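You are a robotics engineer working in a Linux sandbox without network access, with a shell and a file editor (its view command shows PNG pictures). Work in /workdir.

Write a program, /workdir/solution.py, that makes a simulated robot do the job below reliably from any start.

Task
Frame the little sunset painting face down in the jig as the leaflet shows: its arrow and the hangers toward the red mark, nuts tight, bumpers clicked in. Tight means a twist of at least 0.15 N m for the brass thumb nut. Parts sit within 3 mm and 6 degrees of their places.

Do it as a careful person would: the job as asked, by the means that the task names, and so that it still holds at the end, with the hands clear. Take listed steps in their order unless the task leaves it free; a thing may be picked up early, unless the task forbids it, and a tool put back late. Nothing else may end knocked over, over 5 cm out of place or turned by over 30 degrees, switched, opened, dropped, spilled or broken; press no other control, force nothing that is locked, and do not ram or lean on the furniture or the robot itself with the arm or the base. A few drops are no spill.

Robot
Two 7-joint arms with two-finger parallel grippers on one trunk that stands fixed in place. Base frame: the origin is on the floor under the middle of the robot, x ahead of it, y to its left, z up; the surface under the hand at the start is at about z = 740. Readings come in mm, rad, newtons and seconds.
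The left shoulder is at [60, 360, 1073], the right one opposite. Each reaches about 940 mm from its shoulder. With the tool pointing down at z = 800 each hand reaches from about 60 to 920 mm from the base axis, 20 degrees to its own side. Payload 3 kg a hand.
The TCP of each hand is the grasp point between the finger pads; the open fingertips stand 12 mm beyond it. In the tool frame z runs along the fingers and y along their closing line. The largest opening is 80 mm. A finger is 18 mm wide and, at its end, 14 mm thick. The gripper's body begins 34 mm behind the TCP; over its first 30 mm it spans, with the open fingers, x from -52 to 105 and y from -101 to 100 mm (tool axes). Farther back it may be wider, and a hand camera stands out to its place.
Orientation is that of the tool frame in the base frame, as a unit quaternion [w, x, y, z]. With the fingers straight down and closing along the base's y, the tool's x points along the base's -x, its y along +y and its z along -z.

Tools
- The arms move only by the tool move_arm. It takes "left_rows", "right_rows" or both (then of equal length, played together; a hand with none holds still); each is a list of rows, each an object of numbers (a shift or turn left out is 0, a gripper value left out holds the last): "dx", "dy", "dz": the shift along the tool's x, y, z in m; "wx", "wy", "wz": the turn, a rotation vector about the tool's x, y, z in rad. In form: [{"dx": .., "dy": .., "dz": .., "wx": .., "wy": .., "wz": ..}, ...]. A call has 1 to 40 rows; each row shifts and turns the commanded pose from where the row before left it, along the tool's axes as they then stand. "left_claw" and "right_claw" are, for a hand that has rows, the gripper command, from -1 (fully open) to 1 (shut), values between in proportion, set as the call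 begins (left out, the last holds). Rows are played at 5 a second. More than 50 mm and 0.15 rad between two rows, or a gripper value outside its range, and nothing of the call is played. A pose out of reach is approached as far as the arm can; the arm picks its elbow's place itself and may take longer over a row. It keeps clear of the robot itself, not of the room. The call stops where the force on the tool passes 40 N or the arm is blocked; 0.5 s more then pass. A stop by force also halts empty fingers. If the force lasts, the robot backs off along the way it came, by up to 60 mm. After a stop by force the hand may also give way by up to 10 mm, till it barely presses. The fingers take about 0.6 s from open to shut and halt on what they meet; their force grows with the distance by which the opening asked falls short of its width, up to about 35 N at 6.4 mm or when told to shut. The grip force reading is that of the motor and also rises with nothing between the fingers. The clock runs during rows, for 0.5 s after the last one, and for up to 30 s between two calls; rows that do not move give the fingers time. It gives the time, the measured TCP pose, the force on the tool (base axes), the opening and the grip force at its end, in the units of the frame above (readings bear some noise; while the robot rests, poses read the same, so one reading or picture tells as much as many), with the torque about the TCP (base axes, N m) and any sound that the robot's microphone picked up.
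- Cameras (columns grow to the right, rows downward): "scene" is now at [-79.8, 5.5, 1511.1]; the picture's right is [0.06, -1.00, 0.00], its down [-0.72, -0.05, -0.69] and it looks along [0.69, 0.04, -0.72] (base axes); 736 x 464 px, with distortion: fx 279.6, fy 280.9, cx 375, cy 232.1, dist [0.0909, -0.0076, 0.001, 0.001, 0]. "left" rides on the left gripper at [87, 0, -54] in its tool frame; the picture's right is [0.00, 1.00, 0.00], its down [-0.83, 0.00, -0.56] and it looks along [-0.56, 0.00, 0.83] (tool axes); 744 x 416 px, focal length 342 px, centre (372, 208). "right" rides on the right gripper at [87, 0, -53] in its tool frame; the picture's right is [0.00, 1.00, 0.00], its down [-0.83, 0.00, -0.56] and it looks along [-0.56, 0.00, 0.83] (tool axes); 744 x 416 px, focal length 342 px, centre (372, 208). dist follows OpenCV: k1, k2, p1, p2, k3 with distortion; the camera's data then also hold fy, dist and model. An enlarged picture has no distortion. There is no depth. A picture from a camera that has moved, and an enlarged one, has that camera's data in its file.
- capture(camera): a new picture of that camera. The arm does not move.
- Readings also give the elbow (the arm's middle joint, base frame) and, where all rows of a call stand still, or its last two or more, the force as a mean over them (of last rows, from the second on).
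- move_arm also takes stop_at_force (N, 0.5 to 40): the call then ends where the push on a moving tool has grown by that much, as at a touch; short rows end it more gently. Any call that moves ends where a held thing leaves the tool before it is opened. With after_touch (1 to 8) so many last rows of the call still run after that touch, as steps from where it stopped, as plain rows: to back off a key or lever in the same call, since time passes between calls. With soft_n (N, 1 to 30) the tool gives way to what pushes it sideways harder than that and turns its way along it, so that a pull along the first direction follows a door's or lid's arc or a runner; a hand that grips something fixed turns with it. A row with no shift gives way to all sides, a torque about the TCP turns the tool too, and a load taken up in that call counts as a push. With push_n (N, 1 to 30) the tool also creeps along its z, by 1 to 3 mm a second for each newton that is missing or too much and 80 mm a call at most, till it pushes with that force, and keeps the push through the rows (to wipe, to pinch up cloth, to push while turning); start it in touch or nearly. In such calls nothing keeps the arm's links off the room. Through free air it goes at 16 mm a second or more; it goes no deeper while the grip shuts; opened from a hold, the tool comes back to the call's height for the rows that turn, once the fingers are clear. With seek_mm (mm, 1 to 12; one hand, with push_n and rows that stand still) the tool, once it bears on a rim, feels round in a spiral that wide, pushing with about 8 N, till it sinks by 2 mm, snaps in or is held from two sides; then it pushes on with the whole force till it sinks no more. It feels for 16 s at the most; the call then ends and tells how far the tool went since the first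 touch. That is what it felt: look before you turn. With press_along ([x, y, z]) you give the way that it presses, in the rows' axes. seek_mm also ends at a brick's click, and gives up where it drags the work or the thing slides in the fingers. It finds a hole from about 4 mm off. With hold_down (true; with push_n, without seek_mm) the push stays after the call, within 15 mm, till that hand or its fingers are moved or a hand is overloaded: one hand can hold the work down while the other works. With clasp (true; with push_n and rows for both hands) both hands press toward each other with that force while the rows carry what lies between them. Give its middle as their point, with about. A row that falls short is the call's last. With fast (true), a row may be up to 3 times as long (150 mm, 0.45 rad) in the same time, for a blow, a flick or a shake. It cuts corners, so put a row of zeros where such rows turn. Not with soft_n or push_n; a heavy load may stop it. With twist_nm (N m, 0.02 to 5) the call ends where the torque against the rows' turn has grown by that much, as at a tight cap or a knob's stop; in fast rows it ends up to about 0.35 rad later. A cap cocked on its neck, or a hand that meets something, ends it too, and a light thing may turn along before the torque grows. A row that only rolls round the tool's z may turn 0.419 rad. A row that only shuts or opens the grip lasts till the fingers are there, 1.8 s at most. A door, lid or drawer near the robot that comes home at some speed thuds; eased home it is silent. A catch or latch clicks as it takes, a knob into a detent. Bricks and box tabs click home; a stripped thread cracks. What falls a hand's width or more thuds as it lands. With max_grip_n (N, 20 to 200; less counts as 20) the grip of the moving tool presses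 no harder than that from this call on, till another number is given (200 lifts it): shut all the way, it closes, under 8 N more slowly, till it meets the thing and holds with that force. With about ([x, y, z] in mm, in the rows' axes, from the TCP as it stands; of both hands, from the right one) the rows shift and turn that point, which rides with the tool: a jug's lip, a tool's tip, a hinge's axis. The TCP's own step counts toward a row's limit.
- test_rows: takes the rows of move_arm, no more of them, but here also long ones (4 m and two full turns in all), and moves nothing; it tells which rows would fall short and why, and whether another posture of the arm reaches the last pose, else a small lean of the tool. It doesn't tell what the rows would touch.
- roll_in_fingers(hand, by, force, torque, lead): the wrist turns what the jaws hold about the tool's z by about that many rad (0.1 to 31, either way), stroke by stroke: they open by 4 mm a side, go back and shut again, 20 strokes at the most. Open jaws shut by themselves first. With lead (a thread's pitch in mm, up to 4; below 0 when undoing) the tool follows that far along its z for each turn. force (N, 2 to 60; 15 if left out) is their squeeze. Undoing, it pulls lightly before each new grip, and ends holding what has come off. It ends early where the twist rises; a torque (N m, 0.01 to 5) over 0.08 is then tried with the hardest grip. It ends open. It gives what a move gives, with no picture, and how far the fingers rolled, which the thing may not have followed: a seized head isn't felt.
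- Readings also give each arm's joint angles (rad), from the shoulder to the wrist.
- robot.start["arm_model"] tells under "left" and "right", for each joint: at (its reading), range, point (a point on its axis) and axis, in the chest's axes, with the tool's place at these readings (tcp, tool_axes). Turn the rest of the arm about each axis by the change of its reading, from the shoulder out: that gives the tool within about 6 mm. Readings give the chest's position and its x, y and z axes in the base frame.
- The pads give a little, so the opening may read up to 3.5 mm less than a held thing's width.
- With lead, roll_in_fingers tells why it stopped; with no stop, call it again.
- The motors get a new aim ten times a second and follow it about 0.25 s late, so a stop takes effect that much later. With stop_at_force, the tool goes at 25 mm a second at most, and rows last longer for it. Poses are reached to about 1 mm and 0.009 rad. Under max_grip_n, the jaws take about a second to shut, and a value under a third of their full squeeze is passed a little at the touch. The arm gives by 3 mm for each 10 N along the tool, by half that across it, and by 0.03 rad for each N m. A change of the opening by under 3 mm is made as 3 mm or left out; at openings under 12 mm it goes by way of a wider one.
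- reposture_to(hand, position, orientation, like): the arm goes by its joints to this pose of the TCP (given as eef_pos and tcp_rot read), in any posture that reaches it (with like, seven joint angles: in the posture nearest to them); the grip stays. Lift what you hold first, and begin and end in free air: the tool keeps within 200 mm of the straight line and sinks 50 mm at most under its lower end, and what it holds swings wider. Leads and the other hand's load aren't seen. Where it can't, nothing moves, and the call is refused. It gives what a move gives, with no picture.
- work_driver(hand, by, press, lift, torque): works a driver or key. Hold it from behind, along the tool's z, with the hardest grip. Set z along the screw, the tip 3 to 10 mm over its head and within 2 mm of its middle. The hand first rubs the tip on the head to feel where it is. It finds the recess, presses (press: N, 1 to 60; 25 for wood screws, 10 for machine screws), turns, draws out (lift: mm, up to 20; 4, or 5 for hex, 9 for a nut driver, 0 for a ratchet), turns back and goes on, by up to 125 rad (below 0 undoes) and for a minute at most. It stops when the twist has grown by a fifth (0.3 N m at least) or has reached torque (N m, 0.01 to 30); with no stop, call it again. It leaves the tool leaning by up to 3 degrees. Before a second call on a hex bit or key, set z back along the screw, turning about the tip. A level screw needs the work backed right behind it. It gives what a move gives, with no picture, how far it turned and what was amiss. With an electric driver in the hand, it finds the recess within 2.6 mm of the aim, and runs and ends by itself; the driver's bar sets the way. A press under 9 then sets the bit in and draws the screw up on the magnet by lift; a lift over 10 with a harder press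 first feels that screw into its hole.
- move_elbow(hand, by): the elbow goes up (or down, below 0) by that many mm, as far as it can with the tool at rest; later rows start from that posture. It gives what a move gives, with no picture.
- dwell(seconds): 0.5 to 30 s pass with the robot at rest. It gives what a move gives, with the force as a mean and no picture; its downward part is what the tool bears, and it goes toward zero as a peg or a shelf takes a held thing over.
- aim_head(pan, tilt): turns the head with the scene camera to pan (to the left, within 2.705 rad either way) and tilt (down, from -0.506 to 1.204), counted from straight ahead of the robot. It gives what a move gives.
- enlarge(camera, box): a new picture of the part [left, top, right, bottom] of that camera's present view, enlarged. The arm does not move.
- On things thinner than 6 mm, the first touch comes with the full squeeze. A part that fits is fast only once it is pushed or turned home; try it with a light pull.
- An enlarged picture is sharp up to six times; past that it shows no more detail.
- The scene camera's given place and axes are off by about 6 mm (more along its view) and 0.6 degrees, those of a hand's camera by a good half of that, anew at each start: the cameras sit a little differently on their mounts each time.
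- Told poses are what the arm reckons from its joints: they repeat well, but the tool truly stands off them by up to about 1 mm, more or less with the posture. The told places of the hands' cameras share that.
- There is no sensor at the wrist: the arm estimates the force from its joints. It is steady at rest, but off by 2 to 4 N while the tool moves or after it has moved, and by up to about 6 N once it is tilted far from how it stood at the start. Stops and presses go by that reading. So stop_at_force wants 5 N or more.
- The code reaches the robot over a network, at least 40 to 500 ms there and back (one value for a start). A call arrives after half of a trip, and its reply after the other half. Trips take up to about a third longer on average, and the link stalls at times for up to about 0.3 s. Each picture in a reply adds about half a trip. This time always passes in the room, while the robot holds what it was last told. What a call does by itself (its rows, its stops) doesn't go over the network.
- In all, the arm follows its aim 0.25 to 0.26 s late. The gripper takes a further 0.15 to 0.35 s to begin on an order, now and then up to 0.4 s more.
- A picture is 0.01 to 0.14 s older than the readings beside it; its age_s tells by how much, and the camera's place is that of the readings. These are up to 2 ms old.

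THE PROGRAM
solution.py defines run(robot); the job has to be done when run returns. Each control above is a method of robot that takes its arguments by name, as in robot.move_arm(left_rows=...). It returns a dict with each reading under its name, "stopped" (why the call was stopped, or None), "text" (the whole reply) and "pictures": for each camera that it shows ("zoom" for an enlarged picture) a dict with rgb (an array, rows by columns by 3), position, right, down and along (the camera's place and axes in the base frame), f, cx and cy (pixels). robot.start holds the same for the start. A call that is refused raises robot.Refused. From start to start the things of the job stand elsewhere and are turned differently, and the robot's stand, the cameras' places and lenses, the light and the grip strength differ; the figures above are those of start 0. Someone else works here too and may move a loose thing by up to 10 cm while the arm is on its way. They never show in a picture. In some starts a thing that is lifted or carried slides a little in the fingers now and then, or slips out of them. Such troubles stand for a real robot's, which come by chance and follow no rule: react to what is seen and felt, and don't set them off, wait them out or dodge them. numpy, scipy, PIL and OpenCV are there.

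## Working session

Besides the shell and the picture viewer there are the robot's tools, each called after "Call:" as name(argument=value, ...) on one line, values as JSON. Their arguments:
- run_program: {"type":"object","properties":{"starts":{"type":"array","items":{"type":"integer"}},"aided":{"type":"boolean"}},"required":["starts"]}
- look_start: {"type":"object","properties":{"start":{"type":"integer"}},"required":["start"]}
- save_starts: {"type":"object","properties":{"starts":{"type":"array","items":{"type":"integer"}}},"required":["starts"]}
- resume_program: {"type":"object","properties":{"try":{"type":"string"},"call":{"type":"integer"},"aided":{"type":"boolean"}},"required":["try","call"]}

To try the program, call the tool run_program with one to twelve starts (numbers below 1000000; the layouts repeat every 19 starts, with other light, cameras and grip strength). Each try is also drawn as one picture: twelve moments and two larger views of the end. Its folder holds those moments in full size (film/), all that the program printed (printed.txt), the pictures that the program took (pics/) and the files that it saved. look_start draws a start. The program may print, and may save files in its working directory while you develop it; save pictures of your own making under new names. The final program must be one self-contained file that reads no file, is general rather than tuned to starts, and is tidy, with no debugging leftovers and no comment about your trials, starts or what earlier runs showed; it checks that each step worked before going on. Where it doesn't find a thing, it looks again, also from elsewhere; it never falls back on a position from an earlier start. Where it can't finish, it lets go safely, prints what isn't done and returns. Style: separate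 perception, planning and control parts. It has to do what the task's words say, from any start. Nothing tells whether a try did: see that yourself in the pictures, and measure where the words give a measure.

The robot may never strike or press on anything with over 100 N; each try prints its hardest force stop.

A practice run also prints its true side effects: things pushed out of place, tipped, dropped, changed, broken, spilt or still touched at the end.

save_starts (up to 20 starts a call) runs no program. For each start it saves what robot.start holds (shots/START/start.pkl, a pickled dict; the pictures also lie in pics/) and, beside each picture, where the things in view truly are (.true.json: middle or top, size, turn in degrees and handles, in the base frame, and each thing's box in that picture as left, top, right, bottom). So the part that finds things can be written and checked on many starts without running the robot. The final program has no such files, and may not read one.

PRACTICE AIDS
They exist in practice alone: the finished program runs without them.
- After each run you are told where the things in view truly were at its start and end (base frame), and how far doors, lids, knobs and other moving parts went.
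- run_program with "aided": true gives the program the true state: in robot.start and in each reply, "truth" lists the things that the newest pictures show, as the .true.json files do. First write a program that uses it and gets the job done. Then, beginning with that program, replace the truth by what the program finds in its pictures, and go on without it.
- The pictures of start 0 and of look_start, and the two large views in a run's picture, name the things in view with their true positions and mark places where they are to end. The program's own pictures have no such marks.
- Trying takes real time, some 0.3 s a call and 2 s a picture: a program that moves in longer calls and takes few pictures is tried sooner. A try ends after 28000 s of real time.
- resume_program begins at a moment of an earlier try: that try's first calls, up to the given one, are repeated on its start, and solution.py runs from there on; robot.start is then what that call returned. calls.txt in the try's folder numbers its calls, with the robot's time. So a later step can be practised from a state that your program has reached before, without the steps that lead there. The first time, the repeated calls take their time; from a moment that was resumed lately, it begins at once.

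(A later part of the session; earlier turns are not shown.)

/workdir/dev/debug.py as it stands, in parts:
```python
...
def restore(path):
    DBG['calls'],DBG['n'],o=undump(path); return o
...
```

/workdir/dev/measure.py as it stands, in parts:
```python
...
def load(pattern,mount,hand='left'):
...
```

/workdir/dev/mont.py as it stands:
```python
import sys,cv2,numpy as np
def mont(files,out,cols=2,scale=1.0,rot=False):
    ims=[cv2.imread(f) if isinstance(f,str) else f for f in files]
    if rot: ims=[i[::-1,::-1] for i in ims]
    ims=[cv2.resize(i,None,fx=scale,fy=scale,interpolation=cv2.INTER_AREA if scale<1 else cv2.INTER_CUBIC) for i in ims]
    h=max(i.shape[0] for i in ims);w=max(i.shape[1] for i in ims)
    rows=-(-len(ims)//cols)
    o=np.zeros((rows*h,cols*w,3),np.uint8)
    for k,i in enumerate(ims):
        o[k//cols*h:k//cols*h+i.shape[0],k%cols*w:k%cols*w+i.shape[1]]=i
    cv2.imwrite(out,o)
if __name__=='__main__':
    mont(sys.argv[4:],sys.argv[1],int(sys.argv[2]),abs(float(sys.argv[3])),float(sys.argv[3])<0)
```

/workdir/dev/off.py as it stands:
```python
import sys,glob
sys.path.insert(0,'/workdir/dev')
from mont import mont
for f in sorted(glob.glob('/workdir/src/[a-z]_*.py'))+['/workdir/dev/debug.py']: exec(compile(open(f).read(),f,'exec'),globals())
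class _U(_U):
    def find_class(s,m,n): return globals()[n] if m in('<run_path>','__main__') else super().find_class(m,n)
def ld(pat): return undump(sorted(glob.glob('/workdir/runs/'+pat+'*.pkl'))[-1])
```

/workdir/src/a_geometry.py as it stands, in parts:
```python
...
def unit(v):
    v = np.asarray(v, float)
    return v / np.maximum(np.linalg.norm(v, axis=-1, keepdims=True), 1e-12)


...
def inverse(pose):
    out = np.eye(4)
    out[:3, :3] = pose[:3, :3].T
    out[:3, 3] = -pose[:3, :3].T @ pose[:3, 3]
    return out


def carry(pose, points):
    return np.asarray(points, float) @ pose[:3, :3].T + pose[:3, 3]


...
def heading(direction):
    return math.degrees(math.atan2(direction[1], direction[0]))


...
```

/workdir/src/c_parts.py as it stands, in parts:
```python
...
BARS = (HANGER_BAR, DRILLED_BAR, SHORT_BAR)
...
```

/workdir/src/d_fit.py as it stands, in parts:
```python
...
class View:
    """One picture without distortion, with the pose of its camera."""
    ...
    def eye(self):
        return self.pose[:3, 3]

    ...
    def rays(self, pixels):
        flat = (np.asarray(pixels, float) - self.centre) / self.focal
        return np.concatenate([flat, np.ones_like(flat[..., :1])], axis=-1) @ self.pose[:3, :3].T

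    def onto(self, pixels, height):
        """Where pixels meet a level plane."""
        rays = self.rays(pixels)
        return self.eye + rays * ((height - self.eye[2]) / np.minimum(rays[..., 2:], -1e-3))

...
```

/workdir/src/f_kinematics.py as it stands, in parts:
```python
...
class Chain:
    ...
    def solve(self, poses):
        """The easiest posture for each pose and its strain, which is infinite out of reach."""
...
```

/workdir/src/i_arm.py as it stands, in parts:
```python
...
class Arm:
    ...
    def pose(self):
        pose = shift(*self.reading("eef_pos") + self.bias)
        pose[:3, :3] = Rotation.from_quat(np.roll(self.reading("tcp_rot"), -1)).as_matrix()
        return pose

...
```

Call:
run_program(starts=[2,6,15,16,17,18])

```text
start 2: the program ran to its end; ended at 64 s after 46 calls; force stops 0; side effects: none; picture: runs/034_start2/film.png
truly, at the start (base frame, mm): hanger frame bar middle [630.0, 457.0, 760.0], turned 2.0 degrees; drilled frame bar middle [703.0, 296.0, 760.0], turned -8.0 degrees; short frame bar middle [732.0, 371.0, 760.0], turned -1.0 degrees; short frame bar middle [732.0, 552.0, 760.0], turned -23.0 degrees; yellow bow-tie peg middle [836.0, 27.0, 746.0], turned 113.0 degrees; white canvas clip middle [830.0, -59.0, 743.0], turned -72.0 degrees; yellow bow-tie peg middle [535.0, -190.0, 754.0], turned 39.0 degrees; white canvas clip middle [499.0, 80.0, 743.0], turned -108.0 degrees; yellow bow-tie peg middle [673.0, -387.0, 746.0], turned 33.0 degrees; white canvas clip middle [512.0, 19.0, 743.0], turned 159.0 degrees; yellow bow-tie peg middle [615.0, -109.0, 754.0], turned 93.0 degrees; white canvas clip middle [571.0, -183.0, 751.0], turned 171.0 degrees; little sunset painting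 middle [791.0, -208.0, 780.0], turned -91.0 degrees; brass thumb nut middle [509.0, 158.0, 745.0], turned -74.0 degrees; brass thumb nut middle [833.0, 72.0, 745.0], turned 10.0 degrees; brass thumb nut middle [663.0, -308.0, 753.0], turned -166.0 degrees
truly, at the end (base frame, mm): hanger frame bar middle [630.0, 457.0, 760.0], turned 2.0 degrees; drilled frame bar middle [703.0, 296.0, 760.0], turned -8.0 degrees; short frame bar middle [732.0, 371.0, 760.0], turned -1.0 degrees; short frame bar middle [732.0, 552.0, 760.0], turned -23.0 degrees; yellow bow-tie peg middle [836.0, 27.0, 746.0], turned 113.0 degrees; white canvas clip middle [830.0, -59.0, 743.0], turned -72.0 degrees; yellow bow-tie peg middle [535.0, -190.0, 754.0], turned 39.0 degrees; white canvas clip middle [499.0, 80.0, 743.0], turned -108.0 degrees; yellow bow-tie peg middle [673.0, -387.0, 746.0], turned 33.0 degrees; white canvas clip middle [512.0, 19.0, 743.0], turned 159.0 degrees; yellow bow-tie peg middle [615.0, -109.0, 754.0], turned 93.0 degrees; white canvas clip middle [571.0, -183.0, 751.0], turned 171.0 degrees; little sunset painting middle [791.0, -208.0, 780.0], turned -91.0 degrees; brass thumb nut middle [509.0, 158.0, 745.0], turned -74.0 degrees; brass thumb nut middle [833.0, 72.0, 745.0], turned 10.0 degrees; brass thumb nut middle [663.0, -308.0, 753.0], turned -166.0 degrees
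pa100/2.0 dr80 sh80 ha78 sh77 cl79 cl73 pe85 cl71 pe84 pe84 cl70 pe78 bu84/1.2 nu77 nu77 bu86/1.1 nu64/0.12 nu66 cl55/1.12 nu62/1.0 bu47/1.11 bu44/1.0 bu49/1.7 bu42 bu46/0.14 | missing {'nut': -1} ['ji', 'le', 'ra', 'bo']
CHECKPOINT survey call 46 t=64.0 real=319

start 6: the program ran to its end; ended at 73 s after 46 calls; force stops 0; side effects: none; picture: runs/034_start6/film.png
truly, at the start (base frame, mm): hanger frame bar middle [657.0, 332.0, 760.0], turned -3.0 degrees; drilled frame bar middle [589.0, 184.0, 760.0], turned -172.0 degrees; short frame bar middle [627.0, 261.0, 760.0], turned 6.0 degrees; short frame bar middle [640.0, 417.0, 760.0], turned 10.0 degrees; yellow bow-tie peg middle [556.0, -210.0, 754.0], turned 27.0 degrees; white canvas clip middle [447.0, -196.0, 743.0], turned 151.0 degrees; yellow bow-tie peg middle [744.0, -171.0, 746.0], turned -145.0 degrees; white canvas clip middle [446.0, -335.0, 743.0], turned 24.0 degrees; yellow bow-tie peg middle [448.0, -262.0, 746.0], turned 94.0 degrees; white canvas clip middle [514.0, -193.0, 748.0], turned 156.0 degrees; yellow bow-tie peg middle [475.0, -91.0, 746.0], turned 45.0 degrees; white canvas clip middle [544.0, -381.0, 751.0], turned -52.0 degrees; little sunset painting middle [743.0, -317.0, 780.0], turned -93.0 degrees; brass thumb nut middle [523.0, -470.0, 745.0], turned 80.0 degrees; brass thumb nut middle [540.0, -429.0, 753.0], turned 45.0 degrees; brass thumb nut middle [464.0, -16.0, 745.0], turned -164.0 degrees
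truly, at the end (base frame, mm): hanger frame bar middle [657.0, 332.0, 760.0], turned -3.0 degrees; drilled frame bar middle [589.0, 184.0, 760.0], turned -172.0 degrees; short frame bar middle [627.0, 261.0, 760.0], turned 6.0 degrees; short frame bar middle [640.0, 417.0, 760.0], turned 10.0 degrees; yellow bow-tie peg middle [556.0, -210.0, 754.0], turned 27.0 degrees; white canvas clip middle [447.0, -196.0, 743.0], turned 151.0 degrees; yellow bow-tie peg middle [744.0, -171.0, 746.0], turned -145.0 degrees; white canvas clip middle [446.0, -335.0, 743.0], turned 24.0 degrees; yellow bow-tie peg middle [448.0, -262.0, 746.0], turned 94.0 degrees; white canvas clip middle [514.0, -193.0, 748.0], turned 156.0 degrees; yellow bow-tie peg middle [475.0, -91.0, 746.0], turned 45.0 degrees; white canvas clip middle [544.0, -381.0, 751.0], turned -52.0 degrees; little sunset painting middle [743.0, -317.0, 780.0], turned -93.0 degrees; brass thumb nut middle [523.0, -470.0, 745.0], turned 80.0 degrees; brass thumb nut middle [540.0, -429.0, 753.0], turned 45.0 degrees; brass thumb nut middle [464.0, -16.0, 745.0], turned -164.0 degrees
pa100/2.0 dr83 sh82 sh82 ha81 cl78 pe88 pe89 cl71 cl69/2.1 pe85 pe84 cl70 bu86/1.0 bu83/1.1 nu75 nu76 nu67 nu64 cl43/1.4 cl53/1.12 cl47/1.4 nu60/1.2 bu44/1.5 bu41/1.1 bu47/1.4 | missing {'nut': -1} ['ji', 'le', 'ra', 'bo']
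CHECKPOINT survey call 46 t=72.8 real=362

start 15: the program ran to its end; ended at 68 s after 46 calls; force stops 0; side effects: none; picture: runs/034_start15/film.png
truly, at the start (base frame, mm): hanger frame bar middle [499.0, 384.0, 760.0], turned 6.0 degrees; drilled frame bar middle [605.0, 251.0, 760.0], turned -170.0 degrees; short frame bar middle [569.0, 322.0, 760.0], turned 0.0 degrees; short frame bar middle [545.0, 460.0, 760.0], turned -3.0 degrees; yellow bow-tie peg middle [350.0, -6.0, 746.0], turned 69.0 degrees; white canvas clip middle [577.0, -132.0, 743.0], turned -171.0 degrees; yellow bow-tie peg middle [347.0, -90.0, 746.0], turned -145.0 degrees; white canvas clip middle [394.0, 44.0, 743.0], turned 10.0 degrees; yellow bow-tie peg middle [534.0, -155.0, 746.0], turned -173.0 degrees; white canvas clip middle [576.0, 79.0, 755.0], turned 100.0 degrees; yellow bow-tie peg middle [351.0, -416.0, 746.0], turned 87.0 degrees; white canvas clip middle [392.0, -421.0, 743.0], turned -151.0 degrees; little sunset painting middle [710.0, -235.0, 780.0], turned -105.0 degrees; brass thumb nut middle [374.0, 110.0, 745.0], turned -18.0 degrees; brass thumb nut middle [437.0, -151.0, 753.0], turned -77.0 degrees; brass thumb nut middle [697.0, -10.0, 745.0], turned -26.0 degrees
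truly, at the end (base frame, mm): hanger frame bar middle [499.0, 384.0, 760.0], turned 6.0 degrees; drilled frame bar middle [605.0, 251.0, 760.0], turned -170.0 degrees; short frame bar middle [569.0, 322.0, 760.0], turned 0.0 degrees; short frame bar middle [545.0, 460.0, 760.0], turned -3.0 degrees; yellow bow-tie peg middle [350.0, -6.0, 746.0], turned 69.0 degrees; white canvas clip middle [577.0, -132.0, 743.0], turned -171.0 degrees; yellow bow-tie peg middle [347.0, -90.0, 746.0], turned -145.0 degrees; white canvas clip middle [394.0, 44.0, 743.0], turned 10.0 degrees; yellow bow-tie peg middle [534.0, -155.0, 746.0], turned -173.0 degrees; white canvas clip middle [576.0, 79.0, 755.0], turned 100.0 degrees; yellow bow-tie peg middle [351.0, -416.0, 746.0], turned 87.0 degrees; white canvas clip middle [392.0, -421.0, 743.0], turned -151.0 degrees; little sunset painting middle [710.0, -235.0, 780.0], turned -105.0 degrees; brass thumb nut middle [374.0, 110.0, 745.0], turned -18.0 degrees; brass thumb nut middle [437.0, -151.0, 753.0], turned -77.0 degrees; brass thumb nut middle [697.0, -10.0, 745.0], turned -26.0 degrees
pa100/2.0 dr83 sh81 sh79 ha78 cl78 pe87 cl70 pe87 pe85 cl71 bu85/1.3 nu76 cl68 nu76 bu79/1.2 pe85 nu72 nu64 cl41/1.9 cl41 cl44/1.8 nu61/1.1 bu49/1.7 bu48/1.10 bu41 bu43/1.2 bu40/1.3 bu55 | missing {'nut': -1} ['ji', 'le', 'ra', 'bo']
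CHECKPOINT survey call 46 t=67.5 real=343

start 16: the program ran to its end; ended at 90 s after 51 calls; force stops 0; side effects: none; picture: runs/034_start16/film.png
truly, at the start (base frame, mm): hanger frame bar middle [636.0, 697.0, 760.0], turned 2.0 degrees; drilled frame bar middle [550.0, 398.0, 760.0], turned 4.0 degrees; short frame bar middle [535.0, 472.0, 760.0], turned 0.0 degrees; short frame bar middle [491.0, 596.0, 760.0], turned 28.0 degrees; yellow bow-tie peg middle [542.0, -34.0, 746.0], turned -88.0 degrees; white canvas clip middle [363.0, 81.0, 743.0], turned 43.0 degrees; yellow bow-tie peg middle [572.0, -28.0, 746.0], turned 13.0 degrees; white canvas clip middle [539.0, 49.0, 747.0], turned -120.0 degrees; yellow bow-tie peg middle [458.0, 37.0, 746.0], turned -177.0 degrees; white canvas clip middle [442.0, -179.0, 751.0], turned -115.0 degrees; yellow bow-tie peg middle [383.0, -54.0, 754.0], turned 72.0 degrees; white canvas clip middle [378.0, -241.0, 747.0], turned 78.0 degrees; little sunset painting middle [639.0, -142.0, 780.0], turned -91.0 degrees; brass thumb nut middle [367.0, 196.0, 745.0], turned 68.0 degrees; brass thumb nut middle [348.0, -109.0, 745.0], turned -98.0 degrees; brass thumb nut middle [466.0, -237.0, 750.0], turned 156.0 degrees
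truly, at the end (base frame, mm): hanger frame bar middle [636.0, 697.0, 760.0], turned 2.0 degrees; drilled frame bar middle [550.0, 398.0, 760.0], turned 4.0 degrees; short frame bar middle [535.0, 472.0, 760.0], turned 0.0 degrees; short frame bar middle [491.0, 596.0, 760.0], turned 28.0 degrees; yellow bow-tie peg middle [542.0, -34.0, 746.0], turned -88.0 degrees; white canvas clip middle [363.0, 81.0, 743.0], turned 43.0 degrees; yellow bow-tie peg middle [572.0, -28.0, 746.0], turned 13.0 degrees; white canvas clip middle [539.0, 49.0, 747.0], turned -120.0 degrees; yellow bow-tie peg middle [458.0, 37.0, 746.0], turned -177.0 degrees; white canvas clip middle [442.0, -179.0, 751.0], turned -115.0 degrees; yellow bow-tie peg middle [383.0, -54.0, 754.0], turned 72.0 degrees; white canvas clip middle [378.0, -241.0, 747.0], turned 78.0 degrees; little sunset painting middle [639.0, -142.0, 780.0], turned -91.0 degrees; brass thumb nut middle [367.0, 196.0, 745.0], turned 68.0 degrees; brass thumb nut middle [348.0, -109.0, 745.0], turned -98.0 degrees; brass thumb nut middle [466.0, -237.0, 750.0], turned 156.0 degrees
pa100/2.0 dr76 sh75 sh71 ha68 cl81 cl78 pe88 pe83 bu87/1.0 bu87/1.2 cl63/1.2 cl68/1.6 pe75 pe71/1.2 nu74 nu69 nu71 nu64/1.34 cl44/1.4 cl54/1.9 cl44/1.1 cl41/1.6 bu40/1.15 pe55/1.1 bu49/1.12 bu49/1.6 nu51/0.39 bu51/1.13 bu49/1.8 | missing {} ['ji', 'le', 'ra', 'bo']
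CHECKPOINT survey call 51 t=89.5 real=345

start 17: the program ran to its end; ended at 64 s after 46 calls; force stops 0; side effects: none; picture: runs/034_start17/film.png
truly, at the start (base frame, mm): hanger frame bar middle [571.0, 539.0, 760.0], turned 2.0 degrees; drilled frame bar middle [577.0, 406.0, 760.0], turned 6.0 degrees; short frame bar middle [601.0, 474.0, 760.0], turned -3.0 degrees; short frame bar middle [528.0, 690.0, 760.0], turned 161.0 degrees; yellow bow-tie peg middle [725.0, 191.0, 746.0], turned -48.0 degrees; white canvas clip middle [629.0, 150.0, 755.0], turned 159.0 degrees; yellow bow-tie peg middle [425.0, 37.0, 746.0], turned -164.0 degrees; white canvas clip middle [582.0, 40.0, 745.0], turned -100.0 degrees; yellow bow-tie peg middle [416.0, 231.0, 746.0], turned -20.0 degrees; white canvas clip middle [512.0, -267.0, 743.0], turned 93.0 degrees; yellow bow-tie peg middle [485.0, -224.0, 754.0], turned -114.0 degrees; white canvas clip middle [438.0, 96.0, 745.0], turned 6.0 degrees; little sunset painting middle [670.0, -110.0, 780.0], turned -83.0 degrees; brass thumb nut middle [446.0, -255.0, 745.0], turned -107.0 degrees; brass thumb nut middle [580.0, -266.0, 745.0], turned -14.0 degrees; brass thumb nut middle [393.0, -134.0, 745.0], turned 95.0 degrees
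truly, at the end (base frame, mm): hanger frame bar middle [571.0, 539.0, 760.0], turned 2.0 degrees; drilled frame bar middle [577.0, 406.0, 760.0], turned 6.0 degrees; short frame bar middle [601.0, 474.0, 760.0], turned -3.0 degrees; short frame bar middle [528.0, 690.0, 760.0], turned 161.0 degrees; yellow bow-tie peg middle [725.0, 191.0, 746.0], turned -48.0 degrees; white canvas clip middle [629.0, 150.0, 755.0], turned 159.0 degrees; yellow bow-tie peg middle [425.0, 37.0, 746.0], turned -164.0 degrees; white canvas clip middle [582.0, 40.0, 745.0], turned -100.0 degrees; yellow bow-tie peg middle [416.0, 231.0, 746.0], turned -20.0 degrees; white canvas clip middle [512.0, -267.0, 743.0], turned 93.0 degrees; yellow bow-tie peg middle [485.0, -224.0, 754.0], turned -114.0 degrees; white canvas clip middle [438.0, 96.0, 745.0], turned 6.0 degrees; little sunset painting middle [670.0, -110.0, 780.0], turned -83.0 degrees; brass thumb nut middle [446.0, -255.0, 745.0], turned -107.0 degrees; brass thumb nut middle [580.0, -266.0, 745.0], turned -14.0 degrees; brass thumb nut middle [393.0, -134.0, 745.0], turned 95.0 degrees
pa100/2.0 sh80 sh74 ha71 cl79 cl73/2.1 cl73 pe83 pe81 pe86 pe81 cl64 bu85/1.1 nu74 nu71 bu82/1.1 nu69 nu72 cl43/1.3 cl50/1.3 cl44/1.2 bu48/1.0 cl42/1.15 nu62/1.0 bu40/1.7 bu44/1.15 bu51/1.9 | missing {'drilled bar': 1, 'nut': -1} ['ji', 'le', 'ra', 'bo']
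CHECKPOINT survey call 46 t=63.9 real=368

start 18: the program ran to its end; ended at 63 s after 46 calls; force stops 0; side effects: none; picture: runs/034_start18/film.png
truly, at the start (base frame, mm): hanger frame bar middle [617.0, 443.0, 760.0], turned 3.0 degrees; drilled frame bar middle [670.0, 297.0, 760.0], turned 0.0 degrees; short frame bar middle [652.0, 367.0, 760.0], turned -166.0 degrees; short frame bar middle [627.0, 555.0, 760.0], turned -20.0 degrees; yellow bow-tie peg middle [483.0, -175.0, 754.0], turned -175.0 degrees; white canvas clip middle [442.0, -72.0, 743.0], turned 162.0 degrees; yellow bow-tie peg middle [780.0, -330.0, 746.0], turned -49.0 degrees; white canvas clip middle [592.0, -298.0, 751.0], turned -47.0 degrees; yellow bow-tie peg middle [520.0, -369.0, 746.0], turned -16.0 degrees; white canvas clip middle [690.0, -167.0, 743.0], turned 16.0 degrees; yellow bow-tie peg middle [573.0, -364.0, 746.0], turned -14.0 degrees; white canvas clip middle [446.0, -244.0, 743.0], turned -166.0 degrees; little sunset painting middle [824.0, -158.0, 780.0], turned -124.0 degrees; brass thumb nut middle [488.0, -1.0, 745.0], turned 129.0 degrees; brass thumb nut middle [678.0, -48.0, 749.0], turned -33.0 degrees; brass thumb nut middle [574.0, -168.0, 753.0], turned -137.0 degrees
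truly, at the end (base frame, mm): hanger frame bar middle [617.0, 443.0, 760.0], turned 3.0 degrees; drilled frame bar middle [670.0, 297.0, 760.0], turned 0.0 degrees; short frame bar middle [652.0, 367.0, 760.0], turned -166.0 degrees; short frame bar middle [627.0, 555.0, 760.0], turned -20.0 degrees; yellow bow-tie peg middle [483.0, -175.0, 754.0], turned -175.0 degrees; white canvas clip middle [442.0, -72.0, 743.0], turned 162.0 degrees; yellow bow-tie peg middle [780.0, -330.0, 746.0], turned -49.0 degrees; white canvas clip middle [592.0, -298.0, 751.0], turned -47.0 degrees; yellow bow-tie peg middle [520.0, -369.0, 746.0], turned -16.0 degrees; white canvas clip middle [690.0, -167.0, 743.0], turned 16.0 degrees; yellow bow-tie peg middle [573.0, -364.0, 746.0], turned -14.0 degrees; white canvas clip middle [446.0, -244.0, 743.0], turned -166.0 degrees; little sunset painting middle [824.0, -158.0, 780.0], turned -124.0 degrees; brass thumb nut middle [488.0, -1.0, 745.0], turned 129.0 degrees; brass thumb nut middle [678.0, -48.0, 749.0], turned -33.0 degrees; brass thumb nut middle [574.0, -168.0, 753.0], turned -137.0 degrees
pa100/2.0 sh75 dr74 ha74 sh73 cl68 cl69 pe81 cl67 pe78 pe82 pe80 bu82/1.0 cl60 bu76/1.1 nu70 nu68 nu61 nu59/0.33 cl41/1.13 cl43/1.3 bu52/1.4 nu54/1.1 nu45/1.27 bu43/1.0 bu50/0.14 bu44/1.12 nu46/1.27 | missing {} ['ji', 'le', 'ra', 'bo']
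CHECKPOINT survey call 46 t=63.1 real=357
```

```bash
cd /workdir; cat runs/032_start3/pics/024_left.json; cat >> dev/off.py <<'E'

import json
def srun(s): return sorted(d for d in glob.glob(f'/workdir/runs/03[234]_start{s}'))[-1]
def load_views(d,crew,opening=80):
    out={}
    for f in sorted(glob.glob(d+'/pics/*.json')):
        n=os.path.basename(f)[:-5]
        if 'scene' in n or n.startswith('000') or 'zoom' in n: continue
        p=json.load(open(f)); p['rgb']=cv2.imread(f[:-5]+'.png')[:,:,::-1]
        out[n]=View(p,(crew.left if 'left' in n else crew.right).mount,opening)
    return out
def survey_of(s):
    d=srun(s); crew=restore(d+'/ck_survey.pkl'); return crew,load_views(d,crew)
E
cat > /tmp/a.py <<'E'
exec(open('/workdir/dev/off.py').read())
ims=[]
for s in range(19):
    crew,V=survey_of(s); w=crew.world; J=inverse(w.jig.pose)
    print(s,w.jig.pose[:3,3].round(),round(heading(w.jig.pose[:3,0]),1),[ (carry(J,p.middle)[:2].round().tolist(), round(carry(J,p.corners)[:,1].max())) for p in w.loose if p.shape in BARS and carry(J,p.middle)[1]>400],list(V)[:9])
E
python3 /tmp/a.py
```

```text
{"position": [684.5, 169.7, 1072.2], "right": [-0.0022, -1.0, -0.0001], "down": [-0.9852, 0.0021, 0.1719], "along": [-0.1719, 0.0005, -0.9852], "f": 341.5, "cx": 372.0, "cy": 208.0, "age_s": 0.041}0 [675. 205. 752.] -0.0 [([-18.0, 476.0], 522)] ['005_left', '008_left', '012_left', '015_left', '019_left', '023_left', '028_left', '031_left', '036_right']
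1 [576. 105. 752.] 0.0 [([37.0, 462.0], 527)] ['004_left', '008_left', '011_left', '015_left', '019_left', '023_left', '027_left', '031_left', '036_right']
2 [675. 104. 753.] 0.0 [([56.0, 447.0], 485)] ['004_left', '008_left', '012_left', '015_left', '019_left', '023_left', '027_left', '031_left', '036_right']
3 [525. 105. 752.] 0.0 [] ['005_left', '008_left', '012_left', '016_left', '020_left', '024_left', '029_left', '032_left', '038_right']
4 [476. -45. 752.] -0.0 [([-79.0, 450.0], 486)] ['005_left', '008_left', '012_left', '015_left', '019_left', '022_left', '027_left', '031_left', '036_right']
5 [575.  56. 752.] 0.0 [([-20.0, 418.0], 437)] ['004_left', '008_left', '011_left', '015_left', '019_left', '022_left', '027_left', '030_left', '036_right']
6 [625.   6. 752.] 0.0 [([15.0, 413.0], 439)] ['005_left', '008_left', '012_left', '016_left', '020_left', '024_left', '029_left', '032_left', '038_right']
7 [526. 156. 752.] -0.0 [([91.0, 460.0], 499)] ['005_left', '008_left', '012_left', '015_left', '019_left', '023_left', '028_left', '031_left', '037_right']
8 [524. 155. 752.] -0.0 [([98.0, 453.0], 469)] ['005_left', '008_left', '012_left', '016_left', '020_left', '024_left', '029_left', '033_left', '038_right']
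9 [674. 155. 752.] -0.0 [([24.0, 476.0], 507)] ['005_left', '008_left', '012_left', '016_left', '020_left', '023_left', '028_left', '032_left', '037_right']
10 [675. 104. 752.] -0.1 [([91.0, 463.0], 493)] ['005_left', '008_left', '012_left', '015_left', '019_left', '023_left', '027_left', '031_left', '036_right']
11 [575.   5. 752.] -0.0 [([-46.0, 451.0], 472)] ['004_left', '008_left', '012_left', '015_left', '019_left', '022_left', '027_left', '031_left', '036_right']
12 [625. 106. 752.] -0.0 [([-60.0, 451.0], 481)] ['005_left', '008_left', '012_left', '015_left', '020_left', '024_left', '029_left', '032_left', '037_right']
13 [625. 155. 752.] -0.1 [([185.0, 404.0], 425)] ['005_left', '008_left', '012_left', '016_left', '020_left', '024_left', '029_left', '032_left', '038_right']
14 [676.  55. 751.] -0.0 [([-67.0, 463.0], 488)] ['005_left', '008_left', '012_left', '016_left', '020_left', '024_left', '028_left', '032_left', '037_right']
15 [526.  55. 752.] -0.0 [([20.0, 406.0], 425)] ['005_left', '008_left', '012_left', '015_left', '019_left', '023_left', '027_left', '031_left', '036_right']
16 [525. 206. 752.] 0.0 [([111.0, 491.0], 510)] ['005_left', '010_right', '015_left', '019_left', '023_left', '027_left', '031_left', '036_left', '040_left']
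17 [575. 206. 752.] -0.0 [([-48.0, 486.0], 530)] ['005_left', '008_left', '012_left', '015_left', '019_left', '023_left', '028_left', '031_left', '036_right']
18 [625. 104. 751.] -0.0 [([1.0, 450.0], 485)] ['005_left', '008_left', '012_left', '015_left', '019_left', '023_left', '027_left', '031_left', '036_right']
```

```bash
cd /workdir; cat > /tmp/a.py <<'E'
exec(open('/workdir/dev/off.py').read())
ims=[]
for s,keys in ((16,(5,4)),(7,(4,3)),(10,(4,7)),(4,(4,7))):
    crew,V=survey_of(s); w=crew.world; J=inverse(w.jig.pose)
    for k in keys:
        v=list(V.values())[k]; print(s,k,carry(J,v.eye).round())
        ims.append(v.rgb[:,:,::-1].astype(np.uint8))
mont(ims,'/tmp/m.png',2,1.0)
E
python3 /tmp/a.py
```

```text
16 5 [105. 406. 313.]
16 4 [-75. 404. 315.]
7 4 [111. 393. 324.]
7 3 [-79. 398. 323.]
10 4 [162. 395. 319.]
10 7 [-185.   87.  206.]
4 4 [158. 405. 315.]
4 7 [-181.   88.  205.]
```

View /tmp/m.png

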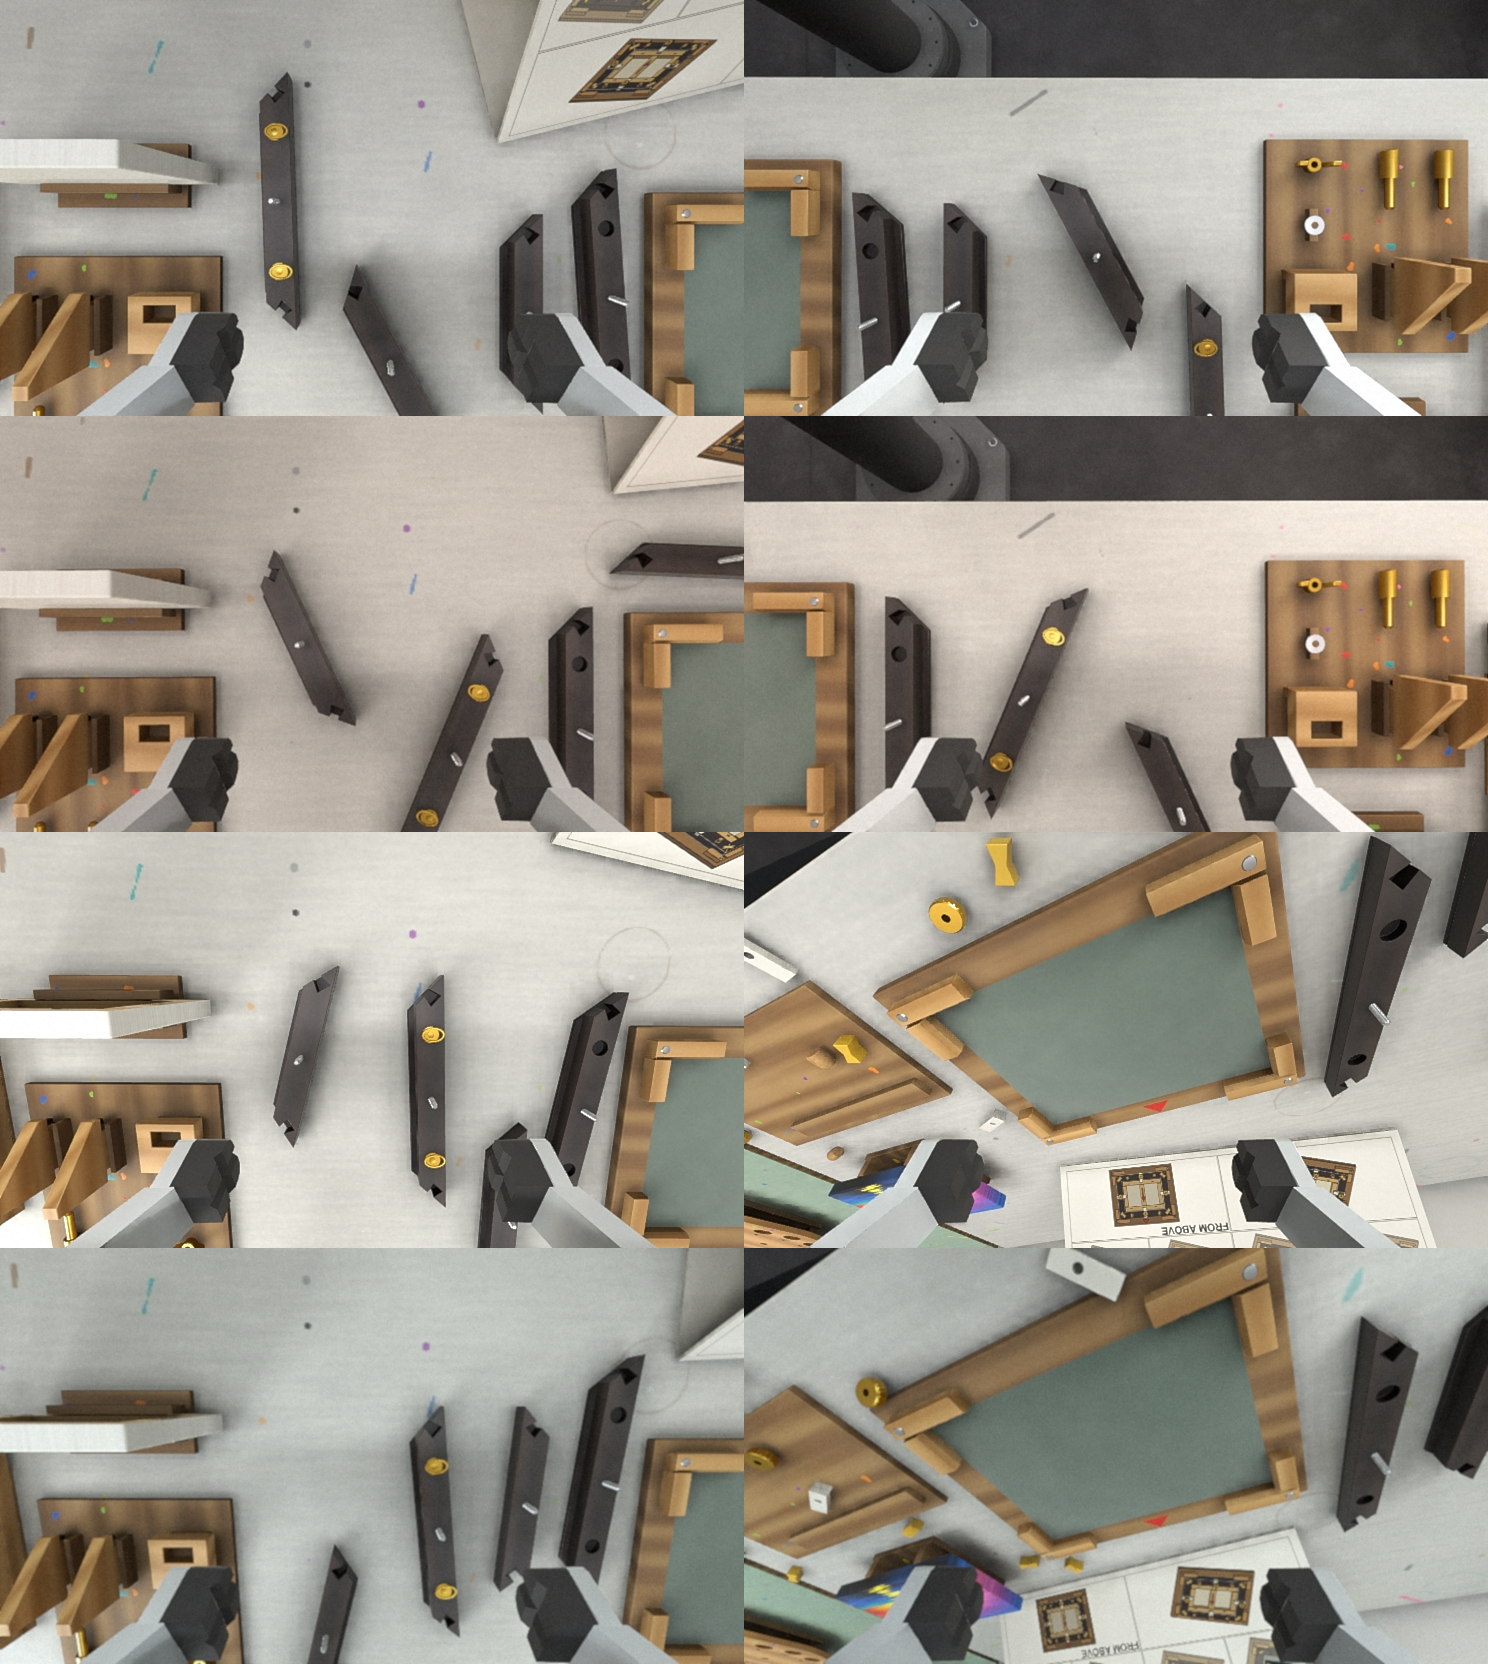

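```bash
cd /workdir; cat > /tmp/a.py <<'E'
exec(open('/workdir/dev/off.py').read())
D={}
for s,k in ((16,5),(16,4),(7,4),(7,3),(10,4),(4,4),(3,5)):
    crew,V=survey_of(s); D[s,k]=(list(V.values())[k],inverse(crew.world.jig.pose))
def tri(*obs):
    A=np.zeros((3,3));b=np.zeros(3);L=[]
    for key,px in obs:
        v,J=D[key]; o=carry(J,v.eye); d=unit(J[:3,:3]@v.rays(px)); P=np.eye(3)-np.outer(d,d); A+=P;b+=P@o;L.append((P,o))
    x=np.linalg.solve(A,b); return x.round(1),[round(float(np.linalg.norm(P@(x-o))),1) for P,o in L]
def on(key,px,z):
    v,J=D[key]; return carry(J,v.onto(px,z-J[2,3])).round(1)
print('canvas top far',tri(((16,5),(117,139)),((10,4),(117,178))), 'near',tri(((16,5),(117,167)),((10,4),(117,206))))
print('canvas bottom near',tri(((16,5),(218,182)),((10,4),(209,184))))
print('tray far right',tri(((16,5),(220,257)),((16,4),(1265-744,352))), on((16,5),(220,257),-4),on((16,5),(15,257),-4),on((16,4),(1265-744,140),-4),on((16,4),(1467-744,140),-4))
print('stand',on((16,5),(189,144),-4),on((16,5),(189,207),-4),on((16,5),(60,207),-4))
print('socket',tri(((16,5),(193,293)),((16,4),(1298-744,331))),tri(((16,5),(128,293)),((16,4),(1357-744,331))),tri(((16,5),(128,353)),((16,4),(1357-744,270))))
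print('triangle top',tri(((16,5),(20,390)),((16,4),(1463-744,272))),tri(((16,5),(75,293)),((16,4),(1400-744,335))))
ims=[cv2.resize(D[k][0].rgb[y:y+260,x:x+260,::-1].astype(np.uint8),None,fx=2.5,fy=2.5) for k,x,y in (((16,5),0,130),((16,4),484,130))]
mont(ims,'/tmp/m.png',2,1.0)
E
python3 /tmp/a.py
```

```text
canvas top far (array([143.8, 545.6, 119.6]), [2.1, 2.1]) near (array([127.8, 544.3, 122.8]), [1.3, 1.3])
canvas bottom near (array([128.6, 542.5,   6.4]), [1.0, 1.0])
tray far right (array([ 59.4, 545.1,  -5.6]), [0.3, 0.3]) [ 59.4 544.9  -5.8] [ 59.4 734.9  -6.1] [-139.5  545.4   -5.5] [-140.   736.    -5.7]
stand [164.7 573.9  -6. ] [106.  573.8  -6. ] [105.9 693.4  -6.1]
socket (array([ 31.2, 561.1,  17.3]), [2.7, 2.7]) (array([ 31.5, 615. ,  17. ]), [0.7, 0.7]) (array([-21.3, 616.5,  14.9]), [0.8, 0.8])
triangle top (array([-28.3, 662.1,  61.8]), [0.6, 0.6]) (array([ 33.5, 651.5,  23. ]), [2.3, 2.3])
```

```bash
cd /workdir; cat > /tmp/a.py <<'E'
exec(open('/workdir/dev/off.py').read())
ims=[]
for s,keys in ((10,(9,10)),(14,(9,10)),(4,(9,10))):
    crew,V=survey_of(s); w=crew.world; J=inverse(w.jig.pose)
    for k in keys:
        v=list(V.values())[k]; print(s,k,carry(J,v.eye).round())
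        ims.append(v.rgb[:,:,::-1].astype(np.uint8))
mont(ims,'/tmp/m.png',2,1.0)
E
python3 /tmp/a.py
```

```text
10 9 [ -73. -424.  322.]
10 10 [ 100. -424.  322.]
14 9 [ -81. -414.  318.]
14 10 [ 100. -417.  318.]
4 9 [ -77. -417.  325.]
4 10 [ 102. -414.  325.]
```

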